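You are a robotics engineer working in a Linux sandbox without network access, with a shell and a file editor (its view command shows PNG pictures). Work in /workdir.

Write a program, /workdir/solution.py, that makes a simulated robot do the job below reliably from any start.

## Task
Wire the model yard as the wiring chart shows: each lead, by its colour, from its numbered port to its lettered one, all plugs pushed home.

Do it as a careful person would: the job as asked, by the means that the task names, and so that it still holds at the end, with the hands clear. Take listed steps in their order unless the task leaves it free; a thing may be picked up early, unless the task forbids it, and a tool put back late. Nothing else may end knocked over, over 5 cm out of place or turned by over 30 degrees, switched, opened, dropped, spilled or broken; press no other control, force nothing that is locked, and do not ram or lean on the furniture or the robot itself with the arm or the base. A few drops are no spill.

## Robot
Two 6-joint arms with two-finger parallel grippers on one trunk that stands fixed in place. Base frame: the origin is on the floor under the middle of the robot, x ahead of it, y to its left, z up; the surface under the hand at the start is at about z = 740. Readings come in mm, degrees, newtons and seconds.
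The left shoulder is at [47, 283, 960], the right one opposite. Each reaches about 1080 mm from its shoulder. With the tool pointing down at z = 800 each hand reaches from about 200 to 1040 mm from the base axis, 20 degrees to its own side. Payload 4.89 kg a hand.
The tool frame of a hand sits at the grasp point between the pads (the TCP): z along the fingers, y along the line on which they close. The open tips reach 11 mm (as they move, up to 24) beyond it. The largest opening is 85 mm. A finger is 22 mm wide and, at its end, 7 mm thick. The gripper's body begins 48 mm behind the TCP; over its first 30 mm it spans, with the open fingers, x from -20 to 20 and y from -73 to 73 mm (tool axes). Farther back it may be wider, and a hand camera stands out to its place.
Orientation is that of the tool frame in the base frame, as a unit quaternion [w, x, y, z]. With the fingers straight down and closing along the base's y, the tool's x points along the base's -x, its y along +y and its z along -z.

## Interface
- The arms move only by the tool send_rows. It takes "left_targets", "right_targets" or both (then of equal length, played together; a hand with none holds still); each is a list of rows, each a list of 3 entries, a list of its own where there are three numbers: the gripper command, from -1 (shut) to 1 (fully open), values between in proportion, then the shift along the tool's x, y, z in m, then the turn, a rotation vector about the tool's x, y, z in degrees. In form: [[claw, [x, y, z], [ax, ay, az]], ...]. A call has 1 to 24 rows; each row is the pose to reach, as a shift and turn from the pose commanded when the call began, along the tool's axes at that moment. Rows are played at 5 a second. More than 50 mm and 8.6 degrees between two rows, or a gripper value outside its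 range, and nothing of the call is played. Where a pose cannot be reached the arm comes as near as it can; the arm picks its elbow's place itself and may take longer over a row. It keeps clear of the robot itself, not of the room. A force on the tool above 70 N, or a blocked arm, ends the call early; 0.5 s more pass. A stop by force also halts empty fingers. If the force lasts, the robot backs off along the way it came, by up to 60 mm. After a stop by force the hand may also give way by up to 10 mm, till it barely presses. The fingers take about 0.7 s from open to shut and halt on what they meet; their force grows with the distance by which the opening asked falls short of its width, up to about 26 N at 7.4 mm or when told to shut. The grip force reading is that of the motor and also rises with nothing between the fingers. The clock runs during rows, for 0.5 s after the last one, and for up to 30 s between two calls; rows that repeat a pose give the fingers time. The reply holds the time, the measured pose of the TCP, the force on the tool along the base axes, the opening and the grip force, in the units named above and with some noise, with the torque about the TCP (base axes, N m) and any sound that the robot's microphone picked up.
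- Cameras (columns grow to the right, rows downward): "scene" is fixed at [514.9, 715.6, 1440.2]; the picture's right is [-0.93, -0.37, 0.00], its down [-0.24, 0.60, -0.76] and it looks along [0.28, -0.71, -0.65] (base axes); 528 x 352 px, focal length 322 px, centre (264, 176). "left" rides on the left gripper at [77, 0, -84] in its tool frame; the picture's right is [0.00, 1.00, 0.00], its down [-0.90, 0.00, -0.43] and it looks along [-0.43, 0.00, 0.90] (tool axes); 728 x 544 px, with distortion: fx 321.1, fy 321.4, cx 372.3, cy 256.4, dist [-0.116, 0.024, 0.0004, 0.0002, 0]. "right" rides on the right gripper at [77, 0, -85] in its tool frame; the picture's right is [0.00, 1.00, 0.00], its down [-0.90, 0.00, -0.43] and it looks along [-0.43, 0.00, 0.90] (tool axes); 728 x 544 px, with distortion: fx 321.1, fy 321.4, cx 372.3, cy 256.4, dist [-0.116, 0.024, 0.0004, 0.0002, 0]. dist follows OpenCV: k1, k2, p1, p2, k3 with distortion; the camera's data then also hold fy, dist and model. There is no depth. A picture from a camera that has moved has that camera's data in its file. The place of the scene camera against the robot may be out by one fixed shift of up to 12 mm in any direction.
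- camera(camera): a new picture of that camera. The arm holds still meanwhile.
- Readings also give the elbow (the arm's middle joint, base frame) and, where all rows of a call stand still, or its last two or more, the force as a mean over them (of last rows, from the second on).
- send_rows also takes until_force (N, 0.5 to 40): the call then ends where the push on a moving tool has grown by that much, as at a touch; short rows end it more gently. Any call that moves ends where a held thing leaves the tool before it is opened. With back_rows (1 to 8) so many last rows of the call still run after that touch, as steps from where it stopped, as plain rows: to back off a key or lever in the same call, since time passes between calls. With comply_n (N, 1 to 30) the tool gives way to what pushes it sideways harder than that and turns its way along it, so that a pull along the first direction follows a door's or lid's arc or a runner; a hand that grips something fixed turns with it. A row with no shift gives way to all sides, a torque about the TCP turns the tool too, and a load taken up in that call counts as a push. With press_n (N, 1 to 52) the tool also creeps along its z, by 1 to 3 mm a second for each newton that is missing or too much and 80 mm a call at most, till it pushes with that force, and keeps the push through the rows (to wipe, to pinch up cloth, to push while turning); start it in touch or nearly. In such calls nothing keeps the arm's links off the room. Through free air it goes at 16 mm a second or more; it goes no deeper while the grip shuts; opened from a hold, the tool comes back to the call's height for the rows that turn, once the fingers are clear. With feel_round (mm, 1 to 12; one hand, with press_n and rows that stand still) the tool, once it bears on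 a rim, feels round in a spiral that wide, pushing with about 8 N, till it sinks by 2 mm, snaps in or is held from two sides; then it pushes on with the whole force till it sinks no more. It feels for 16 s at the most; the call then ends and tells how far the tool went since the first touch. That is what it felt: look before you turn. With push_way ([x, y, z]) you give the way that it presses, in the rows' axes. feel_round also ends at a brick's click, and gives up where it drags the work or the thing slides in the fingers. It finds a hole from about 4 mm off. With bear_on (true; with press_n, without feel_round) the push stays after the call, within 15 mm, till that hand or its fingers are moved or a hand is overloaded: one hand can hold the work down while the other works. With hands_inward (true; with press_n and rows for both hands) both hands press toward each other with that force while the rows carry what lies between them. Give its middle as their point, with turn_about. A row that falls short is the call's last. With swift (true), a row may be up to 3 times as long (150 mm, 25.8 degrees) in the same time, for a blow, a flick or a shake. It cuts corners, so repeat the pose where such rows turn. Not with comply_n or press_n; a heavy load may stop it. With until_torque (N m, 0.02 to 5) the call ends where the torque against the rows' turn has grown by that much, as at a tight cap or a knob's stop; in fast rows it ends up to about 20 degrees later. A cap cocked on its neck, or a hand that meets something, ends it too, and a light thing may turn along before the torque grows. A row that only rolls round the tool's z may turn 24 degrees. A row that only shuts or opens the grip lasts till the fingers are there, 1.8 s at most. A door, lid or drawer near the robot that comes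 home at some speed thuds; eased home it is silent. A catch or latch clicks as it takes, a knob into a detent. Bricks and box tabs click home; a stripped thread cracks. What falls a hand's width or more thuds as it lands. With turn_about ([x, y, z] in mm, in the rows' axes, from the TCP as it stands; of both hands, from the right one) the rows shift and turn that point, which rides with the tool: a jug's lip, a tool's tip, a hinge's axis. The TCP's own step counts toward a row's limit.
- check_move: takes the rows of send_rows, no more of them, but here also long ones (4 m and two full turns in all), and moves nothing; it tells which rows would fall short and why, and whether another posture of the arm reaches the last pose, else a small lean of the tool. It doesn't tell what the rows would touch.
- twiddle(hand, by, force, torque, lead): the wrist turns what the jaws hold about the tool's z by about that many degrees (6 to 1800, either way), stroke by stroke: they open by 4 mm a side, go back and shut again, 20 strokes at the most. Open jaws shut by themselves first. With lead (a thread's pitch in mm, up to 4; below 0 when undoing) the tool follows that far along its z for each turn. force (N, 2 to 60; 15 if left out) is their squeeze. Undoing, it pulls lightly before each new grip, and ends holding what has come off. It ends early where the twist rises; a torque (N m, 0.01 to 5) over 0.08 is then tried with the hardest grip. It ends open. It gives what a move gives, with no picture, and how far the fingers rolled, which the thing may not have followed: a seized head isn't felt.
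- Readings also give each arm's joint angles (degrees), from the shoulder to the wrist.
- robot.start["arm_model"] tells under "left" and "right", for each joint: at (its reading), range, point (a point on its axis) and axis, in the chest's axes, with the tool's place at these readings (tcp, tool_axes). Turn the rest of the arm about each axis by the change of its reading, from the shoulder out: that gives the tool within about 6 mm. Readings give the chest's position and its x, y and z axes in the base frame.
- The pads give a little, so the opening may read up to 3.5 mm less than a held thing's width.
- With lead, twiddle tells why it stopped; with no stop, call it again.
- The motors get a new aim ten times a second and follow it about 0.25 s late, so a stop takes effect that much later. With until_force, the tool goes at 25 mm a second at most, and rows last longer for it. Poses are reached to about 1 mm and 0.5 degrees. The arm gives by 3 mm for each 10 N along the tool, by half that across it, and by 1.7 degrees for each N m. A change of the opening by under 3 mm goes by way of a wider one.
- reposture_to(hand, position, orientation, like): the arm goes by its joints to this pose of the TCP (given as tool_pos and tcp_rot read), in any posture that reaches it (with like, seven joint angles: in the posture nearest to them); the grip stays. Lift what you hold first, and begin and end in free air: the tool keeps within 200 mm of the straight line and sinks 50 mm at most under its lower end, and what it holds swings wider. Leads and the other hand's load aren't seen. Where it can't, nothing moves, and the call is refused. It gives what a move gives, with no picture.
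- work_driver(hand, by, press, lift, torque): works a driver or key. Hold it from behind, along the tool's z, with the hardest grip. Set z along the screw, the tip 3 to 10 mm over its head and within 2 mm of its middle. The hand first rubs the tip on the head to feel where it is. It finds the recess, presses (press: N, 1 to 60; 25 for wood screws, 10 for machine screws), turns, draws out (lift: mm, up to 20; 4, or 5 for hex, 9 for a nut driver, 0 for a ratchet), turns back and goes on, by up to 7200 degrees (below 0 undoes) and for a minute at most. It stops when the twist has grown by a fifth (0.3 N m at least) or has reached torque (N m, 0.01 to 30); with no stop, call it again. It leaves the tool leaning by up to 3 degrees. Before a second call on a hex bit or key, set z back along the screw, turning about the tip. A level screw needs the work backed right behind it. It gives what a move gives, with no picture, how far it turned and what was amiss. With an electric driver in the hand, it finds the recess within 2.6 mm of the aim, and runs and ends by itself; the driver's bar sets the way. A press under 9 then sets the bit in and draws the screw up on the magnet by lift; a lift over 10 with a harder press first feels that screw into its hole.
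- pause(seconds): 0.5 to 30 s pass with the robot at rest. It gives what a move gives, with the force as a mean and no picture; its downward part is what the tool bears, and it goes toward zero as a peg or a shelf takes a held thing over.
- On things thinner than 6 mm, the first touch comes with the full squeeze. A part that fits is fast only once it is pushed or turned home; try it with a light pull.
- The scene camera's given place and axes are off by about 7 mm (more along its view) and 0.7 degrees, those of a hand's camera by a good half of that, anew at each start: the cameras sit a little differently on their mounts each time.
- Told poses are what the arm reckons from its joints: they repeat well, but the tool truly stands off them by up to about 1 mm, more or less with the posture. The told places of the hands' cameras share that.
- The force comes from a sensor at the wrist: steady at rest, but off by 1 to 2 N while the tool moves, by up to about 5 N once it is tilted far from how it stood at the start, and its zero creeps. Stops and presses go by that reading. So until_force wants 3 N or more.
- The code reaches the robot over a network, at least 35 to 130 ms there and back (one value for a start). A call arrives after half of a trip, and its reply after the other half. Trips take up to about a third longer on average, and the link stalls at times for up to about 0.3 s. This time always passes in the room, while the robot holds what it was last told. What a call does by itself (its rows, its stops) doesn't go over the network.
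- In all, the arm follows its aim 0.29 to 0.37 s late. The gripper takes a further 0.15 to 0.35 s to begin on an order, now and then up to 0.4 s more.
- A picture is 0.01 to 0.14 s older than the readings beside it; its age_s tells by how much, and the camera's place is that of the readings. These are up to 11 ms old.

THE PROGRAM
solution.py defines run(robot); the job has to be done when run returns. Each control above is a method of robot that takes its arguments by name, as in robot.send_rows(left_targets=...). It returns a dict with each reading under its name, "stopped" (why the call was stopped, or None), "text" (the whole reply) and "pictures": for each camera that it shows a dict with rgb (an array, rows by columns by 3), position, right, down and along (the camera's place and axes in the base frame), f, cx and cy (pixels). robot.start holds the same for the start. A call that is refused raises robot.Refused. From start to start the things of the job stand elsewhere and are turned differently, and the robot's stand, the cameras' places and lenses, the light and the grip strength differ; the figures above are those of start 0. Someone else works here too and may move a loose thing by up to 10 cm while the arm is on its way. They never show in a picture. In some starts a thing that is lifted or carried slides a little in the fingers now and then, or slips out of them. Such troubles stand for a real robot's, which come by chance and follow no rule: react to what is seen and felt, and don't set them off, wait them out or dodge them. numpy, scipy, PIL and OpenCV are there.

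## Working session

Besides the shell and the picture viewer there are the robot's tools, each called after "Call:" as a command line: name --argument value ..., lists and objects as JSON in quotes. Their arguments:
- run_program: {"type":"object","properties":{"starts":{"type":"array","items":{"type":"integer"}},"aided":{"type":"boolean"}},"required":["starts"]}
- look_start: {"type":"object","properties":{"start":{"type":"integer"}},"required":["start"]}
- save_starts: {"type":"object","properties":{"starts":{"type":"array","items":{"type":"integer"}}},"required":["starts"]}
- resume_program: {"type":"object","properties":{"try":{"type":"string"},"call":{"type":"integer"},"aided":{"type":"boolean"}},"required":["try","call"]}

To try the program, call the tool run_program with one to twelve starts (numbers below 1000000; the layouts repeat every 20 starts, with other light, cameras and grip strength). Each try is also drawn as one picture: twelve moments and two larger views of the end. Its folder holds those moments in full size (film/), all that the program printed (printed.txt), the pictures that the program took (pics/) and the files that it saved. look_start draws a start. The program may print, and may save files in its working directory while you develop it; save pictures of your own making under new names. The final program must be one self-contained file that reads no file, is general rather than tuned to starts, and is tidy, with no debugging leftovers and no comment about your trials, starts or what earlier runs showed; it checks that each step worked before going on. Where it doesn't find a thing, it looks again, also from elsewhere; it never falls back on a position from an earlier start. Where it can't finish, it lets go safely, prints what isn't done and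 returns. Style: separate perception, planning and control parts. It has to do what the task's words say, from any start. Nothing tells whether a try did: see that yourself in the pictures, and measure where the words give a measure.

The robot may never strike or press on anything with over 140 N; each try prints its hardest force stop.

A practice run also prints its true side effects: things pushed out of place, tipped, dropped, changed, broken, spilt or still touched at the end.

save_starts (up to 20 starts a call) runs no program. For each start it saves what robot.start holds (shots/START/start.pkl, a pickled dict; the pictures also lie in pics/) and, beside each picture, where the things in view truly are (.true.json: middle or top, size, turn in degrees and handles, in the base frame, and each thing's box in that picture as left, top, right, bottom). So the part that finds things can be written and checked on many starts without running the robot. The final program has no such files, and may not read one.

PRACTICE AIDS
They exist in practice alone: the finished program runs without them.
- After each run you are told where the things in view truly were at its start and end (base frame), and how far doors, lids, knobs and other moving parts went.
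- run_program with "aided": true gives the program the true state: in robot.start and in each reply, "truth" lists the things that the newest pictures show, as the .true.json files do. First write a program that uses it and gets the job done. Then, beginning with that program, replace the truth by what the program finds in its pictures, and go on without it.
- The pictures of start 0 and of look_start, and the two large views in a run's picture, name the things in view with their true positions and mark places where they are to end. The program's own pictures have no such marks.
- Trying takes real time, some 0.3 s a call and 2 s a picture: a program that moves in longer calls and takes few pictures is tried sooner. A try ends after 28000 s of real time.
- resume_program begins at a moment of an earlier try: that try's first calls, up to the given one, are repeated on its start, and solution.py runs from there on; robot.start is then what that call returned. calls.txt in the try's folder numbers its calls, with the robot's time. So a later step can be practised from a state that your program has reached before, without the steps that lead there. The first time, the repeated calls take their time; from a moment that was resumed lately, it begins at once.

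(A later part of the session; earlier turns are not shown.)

```bash
cd /workdir && ls && wc -l src/*.py && cat build.sh && cat src/a_common.py src/b_camera.py src/c_ports.py
```

```text
base.py
build.sh
cam.py
dbg.py
dev.py
e1.py
e2.py
e3.py
e4.py
ex.py
mont.py
pics
rep.py
runs
shots
sol.py
solution.py
src
start0
t.py
t_cal.py
t_chart.py
t_col.py
t_ring.py
v
   90 src/a_common.py
   57 src/b_camera.py
  119 src/c_ports.py
  103 src/d_chart.py
  159 src/e_leads.py
  325 src/h_plan.py
  111 src/m_control.py
  125 src/n_skills.py
  113 src/p_job.py
 1202 total
cat src/[a-z]_*.py > sol.py; cat sol.py dev.py > solution.py
"""Wires a model yard as its wall chart shows.

Lengths are in mm and angles in degrees, in the robot's base frame.
The file has four parts: perception, planning, control, and the job that joins them.
"""
from collections import Counter
from dataclasses import dataclass, replace
from functools import cached_property

import cv2
import numpy as np
from scipy import ndimage
from scipy.optimize import least_squares, linear_sum_assignment
from scipy.spatial.transform import Rotation

UP = np.array([0.0, 0.0, 1.0])
TABLE_Z = 740.0

# The row of ports: each one's distance to the left of the middle of the control panel.
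PORTS = {"A": 300, "B": 260, "C": 220, "D": 180,
         "1": 108, "2": 72, "3": 36, "4": 0, "5": -36, "6": -72, "7": -108,
         "E": -190, "F": -230, "G": -270}
PORT_HEIGHT = 33.0
RING_RADII = (3.2, 7.6)
BOX_MARGIN = 32.0      # from an outer port to the end of its box
YARD_GAP = 65.0        # from the face of the boxes back to the yard

# The leads. A plug is a square body with a pin in front and a tapering boot behind.
HUES = {"red": (-25, 9), "orange": (9, 33), "yellow": (33, 72),
        "green": (95, 160), "blue": (200, 243), "purple": (243, 300)}
COLOURS = (*HUES, "white")
PLUG_WIDTH = 14.0
PLUG_LENGTH = 28.0
PIN_LENGTH = 10.0
BOOT_LENGTH = 8.0
CORD_LENGTH = 420.0


def unit(v):
    return np.asarray(v, float) / np.linalg.norm(v)


def wrap(angle):
    return (angle + 180.0) % 360.0 - 180.0


def turn(axes, *angles):
    return Rotation.from_euler(axes, angles if len(angles) > 1 else angles[0], degrees=True).as_matrix()


def heading(yaw):
    return np.array([np.cos(np.radians(yaw)), np.sin(np.radians(yaw)), 0.0])


def bearing(vector):
    return np.degrees(np.arctan2(vector[1], vector[0]))


def distance(a, b):
    """The distance between two points as seen from above."""
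    return float(np.hypot(a[0] - b[0], a[1] - b[1]))


@dataclass(frozen=True)
class Pose:
    """A hand's pose: fingers down, their tips leaning towards the heading yaw, the camera behind them."""
    position: np.ndarray
    yaw: float = 0.0
    lean: float = 0.0
    roll: float = 0.0

    @cached_property
    def rotation(self):
        return turn("ZXY", self.yaw, self.roll, -self.lean) @ np.diag([-1.0, 1.0, -1.0])

    @property
    def angles(self):
        return np.array([self.yaw, self.lean, self.roll])

    def shifted(self, step):
        return replace(self, position=self.position + step)

    def at_height(self, z):
        return self.shifted((z - self.position[2]) * UP)

    def towards(self, other, share):
        return Pose(self.position + share * (other.position - self.position),
                    *(self.angles + share * (other.angles - self.angles)))


# ======================================================================================
# Perception
# ======================================================================================

class View:
    """A picture with its camera. mount corrects the told camera pose (shift, rotation vector)."""

    def __init__(self, picture, mount=np.zeros(6)):
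        self.picture = picture
        self.rgb = picture["rgb"]
        u, _, vt = np.linalg.svd(np.array([picture[k] for k in ("right", "down", "along")], float).T)
        told = u @ vt
        self.centre = np.asarray(picture["position"], float) + told @ mount[:3]
        self.axes = told @ Rotation.from_rotvec(mount[3:], degrees=True).as_matrix()
        self.matrix = np.array([[picture["f"], 0, picture["cx"]],
                                [0, picture.get("fy", picture["f"]), picture["cy"]], [0, 0, 1.0]])
        self.dist = np.asarray(picture.get("dist", np.zeros(5)), float)

    def project(self, points):
        q = (np.asarray(points, float) - self.centre) @ self.axes
        depth = np.maximum(q[..., 2], 1e-3)
        x, y = q[..., 0] / depth, q[..., 1] / depth
        r2 = np.minimum(x * x + y * y, 4.0)
        k1, k2, p1, p2, k3 = self.dist
        gain = 1 + r2 * (k1 + r2 * (k2 + r2 * k3))
        u = x * gain + 2 * p1 * x * y + p2 * (r2 + 2 * x * x)
        v = y * gain + p1 * (r2 + 2 * y * y) + 2 * p2 * x * y
        return np.stack([self.matrix[0, 0] * u + self.matrix[0, 2],
                         self.matrix[1, 1] * v + self.matrix[1, 2]], -1)

    def rays(self, pixels):
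        flat = np.asarray(pixels, float).reshape(-1, 1, 2)
        criteria = (cv2.TERM_CRITERIA_COUNT, 20, 0)
        xy = cv2.undistortPointsIter(flat, self.matrix, self.dist, None, None, criteria).reshape(-1, 2)
        return np.c_[xy, np.ones(len(xy))] @ self.axes.T

    def on_plane(self, pixels, origin, normal):
        rays = self.rays(pixels)
        return self.centre + rays * ((origin - self.centre) @ normal / (rays @ normal))[:, None]

    def sample(self, image, points):
        """Values of an image that is aligned with the picture at a 2-D array of points."""
        return sample_pixels(image, self.project(points))

    def grey(self):
        return self.rgb.astype(np.float32).mean(2)


def sample_pixels(image, pixels):
    pixels = np.clip(pixels, -10, 5000).astype(np.float32)
    return cv2.remap(image, pixels, None, cv2.INTER_LINEAR, borderMode=cv2.BORDER_CONSTANT)


def plane_grid(origin, row_axis, rows, column_axis, columns):
    return origin + np.multiply.outer(rows, row_axis)[:, None] + np.multiply.outer(columns, column_axis)[None]


# ---- the ports ------------------------------------------------------------------------

@dataclass
class Row:
    """The common face of the three boxes: origin at the middle port, yaw the way in."""
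    origin: np.ndarray
    yaw: float

    @property
    def inward(self):
        return heading(self.yaw)

    @property
    def left(self):
        return heading(self.yaw + 90)

    @property
    def table(self):
        return self.origin[2] - PORT_HEIGHT

    def point(self, out, along, height=0.0):
        """The point so far out from the face, to the left of the middle and above the table."""
        return self.origin - out * self.inward + along * self.left + (height - PORT_HEIGHT) * UP

    def port(self, name):
        return self.point(0, PORTS[name], PORT_HEIGHT)

    def out(self, points):
        return (self.origin - points) @ self.inward

    def along(self, points):
        return (points - self.origin) @ self.left


def ring_evidence(view, xs, ys):
    """How much each place at the height of the ports looks like a light ring round a hole."""
    image = np.log(cv2.GaussianBlur(view.grey(), (0, 0), 0.5) + 20)
    grid = plane_grid((TABLE_Z + PORT_HEIGHT) * UP, heading(0), xs, heading(90), ys)
    middle = view.project(grid)
    sideways, upward = view.project(grid + heading(90)) - middle, view.project(grid + UP) - middle

    def circle(radius):
        return np.array([sample_pixels(image, middle + radius * (np.cos(a) * sideways + np.sin(a) * upward))
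                         for a in np.arange(10) * np.pi / 5])

    ring = circle(np.mean(RING_RADII))
    contrast = np.minimum((ring - circle(RING_RADII[1] + 2.5)).min(0),
                          2 * (ring.min(0) - sample_pixels(image, middle)))
    return np.clip(contrast / 0.25, 0, 1)


def find_row(views):
    """The rough place of the row of ports, or None if too few rings are seen."""
    xs, ys = np.arange(560.0, 1060.0), np.arange(-560.0, 580.0)
    evidence = np.max([ring_evidence(view, xs, ys) for view in views], axis=0)
    evidence = cv2.GaussianBlur(cv2.dilate(evidence, np.ones((15, 15))), (0, 0), 2.5)
    best_score, best = 0.0, None
    for yaw in np.arange(-15, 15.1, 0.75):
        total = sum(ndimage.shift(evidence, -np.round(offset * heading(yaw + 90)[:2]), order=0)
                    for offset in PORTS.values())
        i, j = np.unravel_index(total.argmax(), total.shape)
        if total[i, j] > best_score:
            best_score, best = total[i, j], Row(np.array([xs[i], ys[j], TABLE_Z + PORT_HEIGHT]), yaw)
    return best if best_score > 8.5 else None


def ring_pixel(view, row, guess, reach, likeness=0.85):
    """The pixel of the middle of the ring within reach of the guess; None if it isn't seen whole."""
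    step, half = 0.4, RING_RADII[1] + 3
    count = int(half / step)
    radius = np.hypot(*np.mgrid[-count:count + 1, -count:count + 1]) * step
    template = ((radius > RING_RADII[0]) & (radius < RING_RADII[1])).astype(np.float32)
    template = cv2.GaussianBlur(template, (0, 0), 0.6 / step)
    span = np.arange(-count - int(reach / step), count + int(reach / step) + 1) * step
    patch = view.sample(view.grey(), plane_grid(guess, UP, span, row.left, span))
    score = cv2.matchTemplate(patch, template, cv2.TM_CCOEFF_NORMED)
    i, j = np.unravel_index(score.argmax(), score.shape)
    if score[i, j] < likeness or not (0 < i < len(score) - 1 and 0 < j < len(score) - 1):
        return None

    def peak(a, b, c):
        return 0.5 * (a - c) / (a - 2 * b + c)

    rise = span[i + count] + step * peak(*score[i - 1:i + 2, j])
    shift = span[j + count] + step * peak(*score[i, j - 1:j + 2])
    return view.project(guess + rise * UP + shift * row.left)


def calibrate(pictures, row):
    """Fits a hand camera's mount and the row to the rings in pictures from several sides.

    Returns the mount, the row and the misfit in pixels.
    """
    start = np.r_[np.zeros(6), row.origin, row.yaw]
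    spread = np.r_[[5.0] * 3, [1.0] * 3, [30.0] * 3, 10.0]
    values, misfit = start, np.inf
    for reach, likeness in ((17, 0.75), (9, 0.8), (3, 0.88)):
        row = Row(values[6:9], values[9])
        seen = []
        for picture in pictures:
            view = View(picture, values[:6])
            found = {name: ring_pixel(view, row, row.port(name), reach, likeness) for name in PORTS
                     if unit(row.port(name) - view.centre) @ row.inward > 0.45}
            found = {name: pixel for name, pixel in found.items() if pixel is not None}
            if found:
                seen.append((picture, list(found), np.array(list(found.values()))))
        if not seen:
            return values[:6], row, np.inf

        def errors(v):
            fitted = Row(v[6:9], v[9])
            return np.concatenate([(View(picture, v[:6]).project([fitted.port(n) for n in names]) - pixels).ravel()
                                   for picture, names, pixels in seen])

        values = least_squares(lambda v: np.r_[errors(v) / 0.4, (v - start) / spread], values, loss="soft_l1").x
        misfit = 1.48 * np.median(np.abs(errors(values))) if len(seen) >= 5 else np.inf
    return values[:6], Row(values[6:9], values[9]), misfit
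```

```bash
cd /workdir && cat src/d_chart.py src/e_leads.py
```

```text
# ---- colours --------------------------------------------------------------------------

def ramp(values, low, high):
    return np.clip((values - low) / (high - low), 0, 1)


def disc(diameter):
    size = int(diameter) | 1
    return cv2.getStructuringElement(cv2.MORPH_ELLIPSE, (size, size))


def balanced(rgb):
    """The picture divided by the dull colour of its background."""
    image = cv2.GaussianBlur(rgb.astype(np.float32), (0, 0), 0.5)
    pixels = image[::4, ::4].reshape(-1, 3)
    dull = pixels[(pixels.min(1) > 0.6 * pixels.max(1)) & (pixels.min(1) > 35)]
    if len(dull) < 100:
        return image / 128
    return image / (np.median(dull / dull.mean(1, keepdims=True), axis=0) * np.median(dull)).astype(np.float32)


def standing_out(strength, faint, plain):
    """1 where the strength is over half that of the strongest place near by, unless that is faint."""
    peak = cv2.dilate(strength, disc(11))
    return ramp(strength / (peak + 1e-6), 0.3, 0.65) * ramp(peak, faint, plain)


def hue_evidence(image):
    """For each colour but white, how surely each pixel of a balanced image shows it (0 to 1)."""
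    hue, saturation, value = cv2.split(cv2.cvtColor(image, cv2.COLOR_RGB2HSV))
    chroma = saturation * value * ramp(saturation, 0.12, 0.22) * (1 - ramp(image.min(2), 0.95, 1.1))
    vivid = standing_out(chroma, 0.14, 0.24)
    return {name: vivid * (np.abs(wrap(hue - (low + high) / 2)) <= (high - low) / 2)
            for name, (low, high) in HUES.items()}


# ---- the chart ------------------------------------------------------------------------

def glyph(ink):
    """The biggest bright mark of a patch at a standard size, as a unit vector."""
    level = ramp(ink, np.median(ink), np.percentile(ink, 98) + 1e-3).astype(np.float32)
    marks, count = ndimage.label(level > 0.45, np.ones((3, 3)))
    if count == 0:
        return np.zeros(24 * 24)
    mark = marks == 1 + np.argmax(np.bincount(marks.ravel())[1:])
    rows, columns = np.nonzero(mark)
    span = np.linspace(-0.65, 0.65, 24) * (np.ptp(rows) + 1)
    grid = np.meshgrid(span + (columns.min() + columns.max()) / 2, span + (rows.min() + rows.max()) / 2)
    shape = sample_pixels(level * cv2.dilate(mark.astype(np.uint8), disc(5)), np.stack(grid, -1))
    shape = cv2.GaussianBlur(shape, (0, 0), 0.8).ravel()
    return (shape - shape.mean()) / (np.linalg.norm(shape - shape.mean()) + 1e-9)


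def port_label(view, row, name):
    """The glyph that is printed over a port."""
    rise, shift = np.arange(38.0, 10.0, -0.4), np.arange(15.0, -15.0, -0.4)
    return glyph(view.sample(view.grey(), plane_grid(row.port(name), UP, rise, row.left, shift)))


def colour_bars(image):
    """The (column, line, width) of each coloured bar in an upright picture of the chart."""
    bars = {}
    for name, evidence in hue_evidence(image).items():
        mask = cv2.morphologyEx((evidence > 0.5).astype(np.uint8), cv2.MORPH_CLOSE, np.ones((1, 151)))
        for x, y, width, height, area in sorted(cv2.connectedComponentsWithStats(mask)[2][1:], key=lambda s: s[4]):
            if width > 60 and 4.5 < width / height < 11 and area > 0.65 * width * height:
                bars[name] = (x + width / 2, y + height / 2, width)
    return bars


def read_chart(view, row, labels):
    """Each colour's (numbered port, lettered port), or None if the chart can't be read.

    The glyphs beside the chart's bars are matched with the labels over the ports.
    """
    wall = plane_grid(row.point(-200, 0), UP, np.arange(520, 0, -0.6), row.left, np.arange(360, -360, -0.6))
    image = view.sample(balanced(view.rgb), wall)
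    bars = colour_bars(image)
    if len(bars) < len(HUES):
        return None
    columns, lines, widths = np.array(list(bars.values())).T
    width, pitch = np.median(widths), np.median(np.diff(np.sort(lines)))
    ink = -image.mean(2)

    def match(places, side, names):
        marks = [glyph(cv2.getRectSubPix(ink, (int(0.25 * width), int(1.1 * pitch)), (x + side * width, y)))
                 for x, y in places]
        likeness = np.array(marks) @ np.array([labels[name] for name in names]).T
        chosen = linear_sum_assignment(-likeness)
        return [names[k] for k in chosen[1]], likeness[chosen].min()

    best_likeness, wiring = 0.7, None
    for line in np.r_[lines + pitch, lines.min() - pitch]:
        if np.abs(lines - line).min() > 0.6 * pitch:
            places = [*zip(columns, lines), (np.median(columns), line)]
            numbers, number_likeness = match(places, -0.67, [name for name in PORTS if name.isdigit()])
            letters, letter_likeness = match(places, 0.66, [name for name in PORTS if name.isalpha()])
            if min(number_likeness, letter_likeness) > best_likeness:
                best_likeness = min(number_likeness, letter_likeness)
                wiring = dict(zip([*bars, "white"], zip(numbers, letters)))
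    return wiring


# ---- the leads ------------------------------------------------------------------------

@dataclass
class Plug:
    """A plug that lies on the table: the middle of its body and the heading of its pin."""
    colour: str
    centre: np.ndarray
    yaw: float
    likeness: float


def local_mean(image, chosen, sigma):
    """The mean colour of the chosen cells round each cell."""
    layers = np.dstack([image, np.ones_like(image[..., 0])]) * chosen[..., None]
    small = cv2.resize(layers, None, fx=0.25, fy=0.25, interpolation=cv2.INTER_AREA)
    small = cv2.GaussianBlur(small, (0, 0), sigma / 4) + 1e-3
    return cv2.resize(small[..., :3] / small[..., 3:], chosen.shape[::-1])


def against_table(image, allowed):
    """A balanced image divided by the colour that the bare table has round each cell."""
    bare = allowed & (image.min(2) > 0.7 * image.max(2)) & (image.min(2) > 0.3)
    for sigma in (20, 14, 12):
        relative = image / local_mean(image, bare, sigma)
        bare &= (relative.min(2) > 0.8) & (relative.max(2) < 1.15)
    return relative


def colour_evidence(image):
    evidence = hue_evidence(image)
    grey = image.min(2)
    evidence["white"] = standing_out((grey - 1) * (grey > 0.75 * image.max(2)), 0.1, 0.18)
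    return evidence


def plug_template():
    ahead, aside = np.abs(np.mgrid[-32:27, -14:15]).astype(float)
    ahead[:32] *= -1
    half_width = np.interp(ahead, np.array([-BOOT_LENGTH - 1, -BOOT_LENGTH, -1, 0]) - PLUG_LENGTH / 2,
                           [2.5, 3.5, 5, PLUG_WIDTH / 2 + 1])
    shape = (aside <= half_width) & (ahead <= PLUG_LENGTH / 2 + 1)
    return cv2.GaussianBlur(shape.astype(np.float32), (0, 0), 1.0)


class TableMap:
    """The table from above, a cell a mm. Lines run out from the face of the boxes, columns to the left."""

    def __init__(self, views, row, filled=(), outs=(-90, 520), alongs=(-590, 590), height=5.0):
        self.row = row
        self.outs, self.alongs = np.arange(*outs, dtype=float), np.arange(*alongs, dtype=float)
        self.grid = plane_grid(row.point(0, 0, height), -row.inward, self.outs, row.left, self.alongs)
        nearest = np.argmin([np.linalg.norm(self.grid - view.centre, axis=-1) for view in views], axis=0)
        self.image = np.zeros(self.grid.shape, np.float32)
        self.boxes = ((self.outs[:, None] < 6) & (self.alongs > min(PORTS.values()) - BOX_MARGIN)
                      & (self.alongs < max(PORTS.values()) + BOX_MARGIN)) | (self.outs[:, None] < -YARD_GAP)
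        for k, view in enumerate(views):
            image = against_table(view.sample(balanced(view.rgb), self.grid), ~self.boxes)
            self.image[nearest == k] = image[nearest == k]
        self.evidence = colour_evidence(self.image)
        self.scenery = self.boxes | self.bulky_things()
        for port in filled:
            self.scenery |= (self.outs[:, None] < 42) & (np.abs(self.alongs - PORTS[port]) < 26)
        for evidence in self.evidence.values():
            evidence[self.scenery] = 0
        self.scenery_gaps = cv2.distanceTransform((~self.scenery).astype(np.uint8), cv2.DIST_L2, 5)

    @classmethod
    def round_point(cls, view, row, filled, point, reach=100):
        out, along = row.out(point), row.along(point)
        return cls([view], row, filled, (out - reach, out + reach), (along - reach, along + reach))

    def bulky_things(self):
        """Where coloured things stand that are far too wide for a lead."""
        vivid = (sum(self.evidence[colour] for colour in HUES) > 0.15) & ~self.boxes
        wide = cv2.morphologyEx(vivid.astype(np.uint8), cv2.MORPH_OPEN, disc(31))
        bulky = np.zeros(vivid.shape, np.uint8)
        for outline in cv2.findContours(cv2.dilate(wide, disc(81)), cv2.RETR_EXTERNAL, cv2.CHAIN_APPROX_SIMPLE)[0]:
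            cv2.fillConvexPoly(bulky, cv2.convexHull(outline), 1)
        return cv2.erode(bulky, disc(69)) > 0

    def clutter(self, colour):
        """Where anything is but the lead of this colour."""
        return np.max([self.scenery] + [self.evidence[other] for other in COLOURS if other != colour], axis=0)

    def cord(self, colour):
        """Points on the middle of a cord, each with the cord's heading there."""
        evidence = self.evidence[colour]
        pieces, _ = ndimage.label(evidence > 0.5, np.ones((3, 3)))
        mask = (pieces > 0) & (np.bincount(pieces.ravel())[pieces] > 150)
        depth = cv2.GaussianBlur(cv2.distanceTransform(mask.astype(np.uint8), cv2.DIST_L2, 5), (0, 0), 1.0)
        cells = np.argwhere(mask)
        found, taken = [], np.zeros(mask.shape, np.uint8)
        for i, j in np.argwhere(mask & (depth > 0.85 * cv2.dilate(depth, disc(5))) & (depth < 5.5)):
            if not taken[i, j]:
                cv2.circle(taken, (int(j), int(i)), 4, 1, -1)
                near = cells[np.abs(cells - (i, j)).max(1) <= 14]
                near = self.grid[tuple(near[np.hypot(*(near - (i, j)).T) <= 14].T)]
                spreads, axes = np.linalg.eigh(np.cov(near[:, :2].T))
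                offset = near.mean(0) - self.grid[i, j]
                if spreads[1] > 6 * spreads[0] and np.linalg.norm(offset) < 3.5:
                    across = np.r_[axes[:, 0], 0]
                    point = self.grid[i, j] + (offset @ across) * across
                    found.append((np.r_[point[:2], self.row.table], bearing(axes[:, 1])))
        return found

    def room(self, obstacles):
        """A function that tells how far a point is from the nearest obstacle."""
        gaps = cv2.distanceTransform((~obstacles).astype(np.uint8), cv2.DIST_L2, 5)
        return lambda point: sample_pixels(gaps, self.cell(point)[None, None])[0, 0]

    def strip(self, start, end, half_width):
        mask = np.zeros(self.scenery.shape, np.uint8)
        return cv2.line(mask, *(self.cell(point).astype(int).tolist() for point in (start, end)), 1, 2 * half_width) > 0

    def free_of_scenery(self, start, end):
        way = self.cell(np.linspace(start, end, 8)[1:])
        return sample_pixels(self.scenery_gaps, way[None]).min() > 30

    def cell(self, points):
        """The (column, line) of points."""
        return np.stack([self.row.along(points) - self.alongs[0], self.row.out(points) - self.outs[0]], -1)

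    def patch(self, layer, centre, yaw, ahead, aside):
        """A layer's values at so many mm ahead of and beside a point, as seen along a heading."""
        points = plane_grid(centre, heading(yaw), np.asarray(ahead), heading(yaw + 90), np.asarray(aside))
        return sample_pixels(layer.astype(np.float32, copy=False), self.cell(points))

    def holds(self, port, colour):
        """Whether a plug of this colour stands in a port; for a map at the height of the ports."""
        body = self.patch(self.evidence[colour], self.row.port(port), self.row.yaw, np.arange(-26, -8), np.arange(-4, 5))
        return body.mean() > 0.4

    def fit_plug(self, colour, guess, yaws, reach):
        template, best = plug_template(), None
        ahead, aside = np.arange(-32 - reach, 27 + reach), np.arange(-14 - reach, 15 + reach)
        for yaw in yaws:
            patch = self.patch(self.evidence[colour], guess, yaw, ahead, aside)
            _, likeness, _, (j, i) = cv2.minMaxLoc(cv2.matchTemplate(patch, template, cv2.TM_CCOEFF_NORMED))
            if best is None or likeness > best.likeness:
                centre = guess + (i - reach) * heading(yaw) + (j - reach) * heading(yaw + 90)
                best = Plug(colour, centre, wrap(yaw), likeness)
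        return best

    def plugs(self, colour):
        """The plugs of a colour that show, the surest first."""
        mass = cv2.GaussianBlur(self.evidence[colour], (0, 0), 5.0)
        peaks = np.argwhere((mass == cv2.dilate(mass, disc(13))) & (mass > 0.5))
        found = []
        for i, j in sorted(peaks, key=lambda p: -mass[tuple(p)])[:8]:
            rough = self.fit_plug(colour, self.grid[i, j], np.arange(0, 360, 10), 9)
            found.append(self.fit_plug(colour, rough.centre, rough.yaw + np.arange(-8, 9, 2), 2))
        plugs = []
        for plug in sorted(found, key=lambda p: -p.likeness):
            if plug.likeness > 0.72 and all(np.linalg.norm(plug.centre - p.centre) > PLUG_WIDTH for p in plugs):
                plug.centre[2] = self.row.table + PLUG_WIDTH / 2
                plugs.append(plug)
        return plugs
```

```bash
cd /workdir && cat src/h_plan.py
```

```text
# ======================================================================================
# Planning
# ======================================================================================

FINGER_REACH = 23.7    # how far the nearly shut fingertips reach beyond the tool's centre point
PLUG_LEAN = 10.0
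HALF_LEAD = (CORD_LENGTH + PLUG_LENGTH) / 2    # from the middle of a cord to the middle of a plug
LOOP_REACH = 232.0     # how far from the boxes a wired lead may lie
FARTHEST = 480.0       # how far from the boxes a cord is laid down at most


class Workspace:
    """What an arm can reach."""
    STRETCH, SIDE_OFFSET, WRIST_OFFSET, HAND_LENGTH = 817.0, 127.0, 100.0, 242.0
    WRIST_RANGE, SHOULDER_ROOM = 166.0, 288.0

    def __init__(self, start, side):
        self.sign = 1 if side == "left" else -1
        self.shoulders = {name: np.add(start["chest position"], start["arm_model"][name]["point"][0])
                          for name in ("left", "right")}
        self.shoulder = self.shoulders[side]

    def wrist(self, pose):
        return pose.position - self.HAND_LENGTH * pose.rotation[:, 2]

    def slack(self, *poses):
        """How much of the arm's length is left over at the farthest of the poses."""
        wrists = np.array([self.wrist(pose) for pose in poses]) - self.shoulder
        ahead = np.sqrt(np.maximum(wrists[:, 0] ** 2 + wrists[:, 1] ** 2 - self.SIDE_OFFSET ** 2, 0))
        return self.STRETCH - np.hypot(ahead - self.WRIST_OFFSET, wrists[:, 2]).max()

    def reaches(self, *poses):
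        return self.slack(*poses) > 22 and all(distance(self.wrist(pose), shoulder) > self.SHOULDER_ROOM
                                               for pose in poses for shoulder in self.shoulders.values())

    def wrist_turn(self, pose):
        arm = self.wrist(pose) - self.shoulder
        offset = np.degrees(np.arcsin(min(self.SIDE_OFFSET / np.hypot(*arm[:2]), 1)))
        return wrap(pose.yaw - bearing(arm) - self.sign * offset)

    def unwound(self, pose):
        """The same pose, or nearly, with its yaw counted within the range of the wrist."""
        wrist_turn = self.wrist_turn(pose)
        middle = wrap(pose.yaw - wrist_turn)
        return replace(pose, yaw=middle + np.clip(wrist_turn, -self.WRIST_RANGE, self.WRIST_RANGE))


def plug_grip(centre, yaw):
    """The hand that holds a plug by its body, the fingertips a little short of the plug's underside."""
    return Pose(centre - 5.8 * heading(yaw) + 21.5 * UP, yaw, PLUG_LEAN)


def seat_grip(row, port):
    """The hand that holds a plug which is home in a port; a held plug hangs a little low."""
    return plug_grip(row.port(port) - PLUG_LENGTH / 2 * row.inward + 1.3 * UP, row.yaw)


def cord_grip(point, yaw):
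    """The hand whose fingertips stand on the table on both sides of a cord."""
    return Pose(point + FINGER_REACH * UP, yaw)


def close_look(point, yaw):
    """The hand whose camera looks nearly straight down on a point."""
    return Pose(point + 30 * heading(yaw) + 125 * UP, yaw)


def covered(table, layer, centre, yaw, ahead, aside):
    return table.patch(layer, centre, yaw, np.arange(*ahead), np.arange(*aside)).sum()


def plug_is_clear(table, plug):
    """Whether the fingers would take hold of this plug alone."""
    place = plug.centre, plug.yaw
    own = table.evidence[plug.colour]
    return (covered(table, table.scenery, *place, (-22, 18), (-55, 56)) < 20
            and covered(table, table.clutter(plug.colour), *place, (-18, 15), (-20, 21)) < 25
            and covered(table, own, *place, (-14, 10), (15, 22)) < 25
            and covered(table, own, *place, (-14, 10), (-21, -14)) < 25)


def clear_cord(table, colour):
    """The places, with their headings, where the fingers would take hold of this cord alone."""
    clutter, own = table.clutter(colour), table.evidence[colour]
    scenery = table.scenery.astype(np.float32)
    return [place for place in table.cord(colour)
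            if covered(table, scenery, *place, (-16, 17), (-30, 31)) < 20
            and covered(table, clutter, *place, (-14, 15), (-15, 16)) < 8
            and covered(table, own, *place, (-12, 13), (10, 17)) < 12
            and covered(table, own, *place, (-12, 13), (-16, -9)) < 12]


def towed(plug, grip, goal):
    """Where a plug comes to lie when its cord is drawn from one point to another."""
    length = min(distance(plug.centre, grip), distance(plug.centre, goal))
    yaw = bearing(plug.centre - goal)
    return replace(plug, centre=goal + length * heading(yaw) + PLUG_WIDTH / 2 * UP, yaw=yaw)


@dataclass
class PlugIn:
    """Take a plug from the table and push it into a port."""
    side: str
    plug: Plug
    port: str

    @property
    def colour(self):
        return self.plug.colour


@dataclass
class Shift:
    """Take a lead by its cord and draw it over the table, or carry it by air, to a better place."""
    side: str
    colour: str
    grip: Pose
    end: Pose
    by_air: bool
    cost: float


class Memory:
    """What has been done and tried so far."""

    def __init__(self):
        self.filled = {}
        self.shifts = Counter()
        self.failures = []

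    def failed_at(self, colour, point):
        return sum(c == colour and distance(p, point) < 12 for c, p in self.failures)


class Planner:
    """Chooses the next step from a map of the table.

    A wired lead loops over the table in front of its ports, so loose plugs are cleared from there first.
    """
    MOST_SHIFTS = 4

    def __init__(self, table, wiring, workspaces, memory):
        self.table, self.row, self.wiring = table, table.row, wiring
        self.workspaces, self.memory = workspaces, memory
        self.open_ports = {colour: sorted(set(ports) - set(memory.filled), key=PORTS.get)
                           for colour, ports in wiring.items() if set(ports) - set(memory.filled)}
        self.plugs = {colour: sorted(table.plugs(colour)[:len(ports)], key=lambda plug: self.row.along(plug.centre))
                      for colour, ports in self.open_ports.items()}
        self.seats = {port: seat_grip(self.row, port) for port in PORTS}
        self.shifts = {}

    def next_step(self):
        ready = {colour: self.plug_in(colour) for colour in self.open_ports}
        in_the_way = {colour: self.under_loop(colour) + ([] if ready[colour] else [colour]) for colour in ready}
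        for colour in sorted(ready, key=lambda c: (not self.started(c), len(in_the_way[c]), self.span(c))):
            if not in_the_way[colour]:
                return ready[colour]
            shifts = [shift for shift in map(self.best_shift, in_the_way[colour]) if shift]
            if shifts:
                return min(shifts, key=lambda shift: shift.cost)
        return next(filter(None, ready.values()), None) or self.any_plug_in()

    def started(self, colour):
        return len(self.open_ports[colour]) == 1

    def span(self, colour):
        return max([distance(plug.centre, self.row.port(port))
                    for plug in self.plugs[colour] for port in self.open_ports[colour]], default=np.inf)

    def depth_in_loop(self, colour, point):
        """How far a point lies within the wedge that a lead will cover once it is wired."""
        first, second = (PORTS[port] for port in self.wiring[colour])
        out = self.row.out(point)
        half_width = abs(first - second) / 2 * (1 - ramp(out, 70, LOOP_REACH)) + 42
        return min(LOOP_REACH - out, half_width - abs(self.row.along(point) - (first + second) / 2))

    def under_loop(self, colour):
        """The other leads with a plug where this one will lie."""
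        return [other for other, plugs in self.plugs.items()
                if not (other == colour or self.started(colour) or self.started(other))
                and any(self.depth_in_loop(colour, plug.centre) > 0 for plug in plugs)]

    # -- plugging in

    def side_for(self, plug, port):
        """The arm that best reaches both a plug and a port, if any does."""
        poses = plug_grip(plug.centre, plug.yaw), close_look(plug.centre, plug.yaw), self.seats[port]
        sides = [side for side, workspace in self.workspaces.items() if workspace.reaches(*poses)]
        return max(sides, key=lambda side: self.workspaces[side].slack(*poses), default=None)

    def can_take(self, plug):
        return plug_is_clear(self.table, plug) and self.memory.failed_at(plug.colour, plug.centre) < 2

    def plug_in(self, colour):
        """The next plug of a lead, provided that the lead can be finished from where it lies."""
        plugs, ports = self.plugs[colour], self.open_ports[colour]
        steps = [PlugIn(self.side_for(plug, port), plug, port) for plug, port in zip(plugs, ports)]
        if len(steps) < len(ports) or not all(step.side and self.can_take(step.plug) for step in steps):
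            return None
        if len(steps) == 1:
            return steps[0]
        right, left = steps
        spans = distance(self.row.port(right.port), left.plug.centre), distance(self.row.port(left.port), right.plug.centre)
        if PORTS[right.port] > self.row.along(left.plug.centre):
            first = 1
        elif PORTS[left.port] < self.row.along(right.plug.centre):
            first = 0
        else:
            first = int(np.argmin(spans))
        return steps[first] if spans[first] < CORD_LENGTH else None

    def any_plug_in(self):
        """Any plug that can be taken, even if the rest of its lead has to trail after it."""
        steps = [PlugIn(self.side_for(plug, port), plug, port) for colour, plugs in self.plugs.items()
                 for plug in plugs if self.can_take(plug) for port in self.open_ports[colour]]
        return min((step for step in steps if step.side), default=None,
                   key=lambda step: distance(step.plug.centre, self.row.port(step.port)))

    # -- shifting

    def best_shift(self, colour):
        if colour not in self.shifts:
            options = self.shift_options(colour) if self.memory.shifts[colour] < self.MOST_SHIFTS else []
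            self.shifts[colour] = next(filter(None, (self.with_arm(colour, *option) for option in
                                                     sorted(options, key=lambda option: option[0]))), None)
        return self.shifts[colour]

    def with_arm(self, colour, cost, place, goal, swing, by_air):
        """The shift with the arm and the way round of the hand that suit it best."""
        point, yaw = place
        choices = []
        for side, workspace in self.workspaces.items():
            for way in (yaw, yaw + 180):
                grip, end = cord_grip(point, way), cord_grip(goal, way + swing)
                poses = [grip, end, close_look(point, way)]
                if by_air:
                    poses += [grip.shifted(290 * UP), end.shifted(290 * UP + 270 * self.row.inward)]
                turns = np.array([workspace.wrist_turn(grip), workspace.wrist_turn(end)])
                if workspace.reaches(*poses) and max(*np.abs(turns), np.ptp(turns)) < workspace.WRIST_RANGE:
                    strain = np.abs(turns).sum() - workspace.sign * (self.row.along(point) + self.row.along(goal))
                    choices.append((strain, Shift(side, colour, grip, end, by_air, cost)))
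        return min(choices, key=lambda choice: choice[0])[1] if choices else None

    def shift_options(self, colour):
        """Ways to shift a lead, as (cost, place on the cord, its goal, swing of the hand, by air)."""
        plugs = self.plugs[colour]
        places = [place for place in clear_cord(self.table, colour) if not self.memory.failed_at(colour, place[0])]
        clutter = self.table.clutter(colour) > 0.5
        options = []
        if len(plugs) == 2 and places:
            bend = max(places, key=lambda place: min(distance(place[0], plug.centre) for plug in plugs))
            off_middle = max(HALF_LEAD - min(distance(bend[0], plug.centre) for plug in plugs), 0)
            room = self.table.room(clutter)
            options += self.drags(colour, bend, plugs, room, off_middle / 50)
            if off_middle < 18:
                options += self.flights(colour, bend, room)
        for plug in plugs:
            behind = [place for place in places if 50 < distance(place[0], plug.centre) < 130
                      and abs(wrap(bearing(plug.centre - place[0]) - plug.yaw)) < 14]
            if behind:
                place = min(behind, key=lambda place: abs(distance(place[0], plug.centre) - 70))
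                rest = (self.table.evidence[colour] > 0.5) & ~self.table.strip(plug.centre, place[0], 24)
                options += self.drags(colour, place, [plug], self.table.room(clutter | rest), 0.5)
        if not options and places:
            place = max(places, key=lambda place: distance(place[0], self.row.port(self.wiring[colour][0])))
            options += self.drags(colour, place, [], self.table.room(clutter), 6.0)
        return options

    def trouble(self, colour, moved, kept, room):
        """How badly the plugs of a lead would lie."""
        cost = 3 * sum(1 - ramp(room(plug.centre), 24, 50) for plug in moved)
        cost += 3 * sum(not self.can_take(plug) for plug in kept)
        if len(moved) == 2:
            cost += 4 * (1 - ramp(distance(moved[0].centre, moved[1].centre), 28, 42))
        plugs = sorted(moved + kept, key=lambda plug: self.row.along(plug.centre))
        for plug, port in zip(plugs, self.open_ports[colour]):
            cost += 2 * (self.side_for(plug, port) is None)
            if not self.started(colour):
                depths = [self.depth_in_loop(other, plug.centre) for other in self.open_ports if other != colour]
                cost += 3 * ramp(max(depths, default=-99), -15, 0)
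                cost += max(max(distance(plug.centre, self.row.port(p)) for p in self.wiring[colour]) - 330, 0) / 90
        return cost

    def drags(self, colour, place, plugs, room, extra):
        """Ways to draw a place on the cord over the table, with the plugs in tow."""
        point = place[0]
        kept = [plug for plug in self.plugs[colour] if not any(plug is p for p in plugs)]
        behind = np.mean([plug.centre for plug in plugs], axis=0) if plugs else self.row.point(0, self.row.along(point))
        tether = np.inf
        if self.started(colour):
            port = self.row.port(next(port for port in self.wiring[colour] if port in self.memory.filled))
            tether = CORD_LENGTH + 15 - 1.15 * distance(point, behind) if plugs else max(distance(point, port), 230)
        options = []
        for length in np.arange(50, 330, 20):
            for swerve in np.arange(-60, 61, 10) if len(plugs) == 2 else np.arange(-120, 121, 15):
                goal = point + length * heading(bearing(point - behind) + swerve)
                if (min(self.row.out(point) + 20, 240) < self.row.out(goal) < FARTHEST and abs(self.row.along(goal)) < 420
                        and (tether == np.inf or distance(goal, port) < tether)
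                        and self.table.free_of_scenery(point, goal)):
                    moved = [towed(plug, point, goal) for plug in plugs]
                    crowded = np.mean([room(point + share * (goal - point)) < 20 for share in (0.25, 0.5, 0.75, 1)])
                    swing = wrap(bearing(behind - goal) - bearing(behind - point))
                    cost = extra + crowded + length / 600 + (swerve / 70) ** 2 * len(plugs) / 2
                    options.append((cost + self.trouble(colour, moved, kept, room), place, goal, swing, False))
        return options

    def flights(self, colour, bend, room):
        """Ways to carry a lead by its bend and lay it down with its plugs towards the boxes."""
        point, yaw = bend
        pointing = bearing(np.mean([plug.centre for plug in self.plugs[colour]], axis=0) - point)
        skew = wrap(2 * (yaw - pointing - 90)) / 2
        if abs(skew) > 28:
            return []
        entangled = min(room(place[0]) for place in self.table.cord(colour)) < 10
        options = []
        for along in np.arange(-400, 401, 20):
            goal = self.row.point(FARTHEST - 8, along)
            moved = [Plug(colour, goal + HALF_LEAD * self.row.inward + side * self.row.left, self.row.yaw, 1.0)
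                     for side in (-36, 36)]
            crowded = np.mean([room(goal + ahead * self.row.inward) < 45 for ahead in (0, 50, 100, 150)])
            cost = 1.2 + 2 * entangled + 2 * crowded + abs(along - np.mean([PORTS[p] for p in self.wiring[colour]])) / 400
            options.append((cost + self.trouble(colour, moved, [], room), bend, goal, self.row.yaw - pointing - skew, True))
        return options
```

```bash
cd /workdir && cat src/m_control.py src/n_skills.py
```

```text
# ======================================================================================
# Control
# ======================================================================================

class Setback(Exception):
    """A step didn't go as planned."""


class Arm:
    """One arm with its gripper and camera."""
    ROWS_PER_CALL, ROWS_PER_SECOND, TURN_PER_ROW = 24, 5, 8.0
    FULL_OPENING = 85.0

    def __init__(self, robot, side):
        self.robot, self.side = robot, side
        self.sign = 1 if side == "left" else -1
        self.workspace = Workspace(robot.start, side)
        self.reply = robot.start
        self.opening = self.FULL_OPENING
        self.mount = np.zeros(6)
        self.row = None
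        self.sounds = []
        self.taken_at = None
        self.aim = Pose(self.position)
        self.aim = self.measured()

    def reading(self, name):
        return np.asarray(self.reply[f"{self.side}_{name}"], float)

    @property
    def position(self):
        return self.reading("tool_pos")

    @property
    def width(self):
        return float(self.reading("width"))

    def measured(self):
        rotation = Rotation.from_quat(np.roll(self.reading("tcp_rot"), -1)).as_matrix() @ np.diag([-1.0, 1.0, -1.0])
        yaw, roll, tilt = Rotation.from_matrix(rotation).as_euler("ZXY", degrees=True)
        return Pose(self.position, self.aim.yaw + wrap(yaw - self.aim.yaw), -tilt, roll)

    def look(self):
        return View(self.robot.camera(camera=self.side)["pictures"][self.side], self.mount)

    def take(self, reply):
        self.reply = reply
        self.sounds += [line.split(":", 1)[1].strip() for line in reply["text"].splitlines()
                        if line.startswith("heard:")]

    def play(self, poses, **options):
        """Plays poses as rows. Returns why they were stopped, or None."""
        claw = float(np.clip(2 * self.opening / self.FULL_OPENING - 1, -1, 1))
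        for first in range(0, len(poses), self.ROWS_PER_CALL):
            chunk, start = poses[first:first + self.ROWS_PER_CALL], self.aim
            axes = start.rotation.T
            rows = [[claw, (axes @ (pose.position - start.position) / 1000).tolist(),
                     Rotation.from_matrix(axes @ pose.rotation).as_rotvec(degrees=True).tolist()] for pose in chunk]
            self.take(self.robot.send_rows(**{f"{self.side}_targets": rows}, **options))
            self.aim = chunk[-1]
            stop = self.reply["stopped"]
            if stop:
                passed = [a.towards(b, s) for a, b in zip([start] + chunk, chunk) for s in np.linspace(0, 1, 21)]
                on_line = min(passed, key=lambda pose: np.linalg.norm(pose.position - self.position))
                self.aim = on_line if "on the row's line" in stop else self.measured()
                return stop
        return None

    def path(self, stations, speed):
        """Rows that lead through the stations, starting and ending gently."""
        stations = [self.aim, *stations]
        ends = np.cumsum([0] + [max(np.linalg.norm(b.position - a.position) * self.ROWS_PER_SECOND / speed,
                                    np.abs(b.angles - a.angles).sum() / self.TURN_PER_ROW, 1e-3)
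                                for a, b in zip(stations, stations[1:])])
        steps = np.ones(int(ends[-1]) + (2 if ends[-1] > 1 else 1))
        steps[[0, -1]] = 0.5
        poses = []
        for place in np.interp(np.cumsum(steps) / steps.sum() * ends[-1], ends, np.arange(len(stations))):
            k = min(int(place), len(stations) - 2)
            poses.append(stations[k].towards(stations[k + 1], place - k))
        return poses

    def move(self, *stations, speed=230.0, rest=0):
        """Goes through the stations; rest adds so many rows at a standstill."""
        stop = self.play(self.path(stations, speed) + [stations[-1]] * rest)
        if stop or np.linalg.norm(self.position - self.aim.position) > 12:
            self.settle()
            raise Setback(f"the {self.side} arm didn't get through: {stop or 'it fell short'}")

    def settle(self):
        """Lets the arm come to rest in free air and reckons from where it stands."""
        self.take(self.robot.pause(seconds=0.5))
        self.aim = self.measured()

    def place(self, *stations, speed=230.0):
        """Like move, but ends right on the last station, which must be in free air."""
        self.move(*stations, speed=speed, rest=2)
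        goal, reached = stations[-1], self.measured()
        if np.linalg.norm(reached.position - goal.position) > 0.7 or np.abs(reached.angles - goal.angles).max() > 0.6:
            self.settle()
            self.move(goal, speed=60, rest=1)

    def feel(self, *stations, force, speed=25.0):
        """Goes through the stations until the push has grown by the force. Returns whether it did."""
        return self.play(self.path(stations, speed), until_force=force) is not None

    def grip(self, opening):
        self.opening = opening
        self.play([self.aim] * 3)


class Hand(Arm):
    """What an arm does with plugs and cords."""
    PLUG_OPENING, CORD_OPENING = 26.0, 18.0
    CARRY_HEIGHT = 100.0
    HANG = HALF_LEAD + PLUG_LENGTH / 2 + PIN_LENGTH    # how far a lead hangs down from its middle

    def over(self, pose, height):
        return pose.at_height(self.row.table + height)

    def go_home(self, along=270.0):
        """Rises, opens and goes to where the camera overlooks this side of the table."""
        if self.aim.position[2] < self.row.table + 120:
            self.move(self.over(self.aim, 130))
        home = Pose(self.row.point(255, self.sign * along, 450), self.row.yaw)
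        if self.opening < self.FULL_OPENING or np.linalg.norm(home.position - self.aim.position) > 5:
            self.opening = self.FULL_OPENING
            self.move(home, rest=1)

    def look_closely(self, point, yaw, filled):
        self.move(self.workspace.unwound(close_look(point, yaw)), rest=2)
        return TableMap.round_point(self.look(), self.row, filled, point)

    # -- plugs

    def pick_plug(self, expected, filled):
        self.opening = self.PLUG_OPENING
        table = self.look_closely(expected.centre, expected.yaw, filled)
        plug = min(table.plugs(expected.colour), key=lambda p: distance(p.centre, expected.centre), default=None)
        if plug is None or distance(plug.centre, expected.centre) > 20:
            raise Setback(f"the {expected.colour} plug is not where it was")
        if not plug_is_clear(table, plug):
            raise Setback(f"the {plug.colour} plug is hemmed in")
        grip = self.workspace.unwound(plug_grip(plug.centre, plug.yaw))
        self.place(grip.shifted(50 * UP), grip.shifted(16 * UP))
        if self.feel(grip, force=8):
            raise Setback(f"the fingers met something beside the {plug.colour} plug")
        self.grip(0)
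        self.taken_at = grip
        if abs(self.width - PLUG_WIDTH) > 1.2:
            raise Setback(f"the fingers closed to {self.width} mm on the {plug.colour} plug")

    def push_home(self, port):
        """Carries the held plug to a port and pushes it in until it snaps."""
        inward = self.row.inward
        seat = seat_grip(self.row, port)
        ready = seat.shifted(-16 * inward)
        lifted = self.over(self.aim, self.CARRY_HEIGHT)
        self.place(lifted, self.over(ready.shifted(-15 * inward), self.CARRY_HEIGHT), ready.shifted(15 * UP), ready,
                   speed=150)
        for rise in (0, 3, -3, 6, -6, 9):
            if rise:
                self.move(self.aim.shifted(-self.row.out(ready.position) * inward + self.row.out(self.aim.position) * inward),
                          speed=40)
                self.place(ready.shifted(rise * UP), speed=40)
            if abs(self.width - PLUG_WIDTH) > 2:
                raise Setback(f"the plug for port {port} has slipped")
            self.sounds.clear()
            for depth in (6, 12):
                blocked = self.feel(seat.shifted(depth * inward + rise * UP), force=20, speed=15)
                if "snap" in self.sounds:
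                    return
                if blocked:
                    break
        self.move(self.aim.shifted(-25 * inward), speed=40)
        raise Setback(f"the plug doesn't go into port {port}")

    def leave_plug(self):
        self.taken_at = None
        self.grip(self.PLUG_OPENING - 2)
        self.move(self.aim.shifted(60 * UP - 10 * self.row.inward), speed=120)

    # -- cords

    def pick_cord(self, colour, expected, filled):
        self.opening = self.CORD_OPENING
        point = expected.position - FINGER_REACH * UP
        table = self.look_closely(point, expected.yaw, filled)
        place = min(clear_cord(table, colour), key=lambda p: distance(p[0], point), default=None)
        if place is None or distance(place[0], point) > 20:
            raise Setback(f"the {colour} cord can't be taken where it was")
        grip = self.workspace.unwound(cord_grip(place[0], expected.yaw + wrap(2 * (place[1] - expected.yaw)) / 2))
        self.place(grip.shifted(40 * UP), grip.shifted(8 * UP))
        self.feel(grip.shifted(-4 * UP), force=4, speed=10)
        self.move(self.aim.at_height(self.position[2] + 0.7))
        self.grip(0)
        self.taken_at = self.aim
        if not 1.5 < self.width < 5.5:
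            raise Setback(f"the fingers closed to {self.width} mm on the {colour} cord")

    def drag(self, end, tethered):
        """Draws the held cord along just over the table; warily if its lead is plugged in."""
        end = self.workspace.unwound(end)
        stations = [self.aim.towards(end, 0.1).shifted(16 * UP), self.aim.towards(end, 0.9).shifted(16 * UP)]
        if tethered:
            self.feel(*stations, force=5)
            self.move(self.aim.at_height(end.position[2] + 3), speed=60)
        else:
            self.move(*stations, end.shifted(3 * UP), speed=100)

    def fly(self, end):
        """Lifts the held lead clear of the table and lays it down so that it stays taut."""
        end, inward = self.workspace.unwound(end), self.row.inward
        self.move(self.aim.shifted((self.HANG + 35) * UP), speed=150)
        self.move(end.shifted((self.HANG + 20) * inward + (self.HANG + 35) * UP), speed=150, rest=4)
        arc = [end.shifted((self.HANG * (1 - np.sin(a)) + 20) * inward + (0.96 * self.HANG * np.cos(a) + 4) * UP)
               for a in np.radians(np.arange(0, 91, 15))]
        self.move(*arc, end.shifted(3 * UP), speed=120)

    def leave_cord(self):
        self.taken_at = None
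        self.grip(self.CORD_OPENING)
        self.move(self.aim.shifted(100 * UP), speed=120)

    def back_out(self):
        """After a setback: puts what is still held back where it was taken, and lets go."""
        taken_at, self.taken_at = self.taken_at, None
        try:
            if taken_at and self.width > 1.5 and np.linalg.norm(self.position - taken_at.position) > 10:
                self.move(self.over(self.aim, max(self.CARRY_HEIGHT, self.position[2] - self.row.table)),
                          self.over(taken_at, self.CARRY_HEIGHT), taken_at.shifted(12 * UP), speed=150)
                self.feel(taken_at.shifted(UP), force=5)
        finally:
            self.grip(self.PLUG_OPENING)
```

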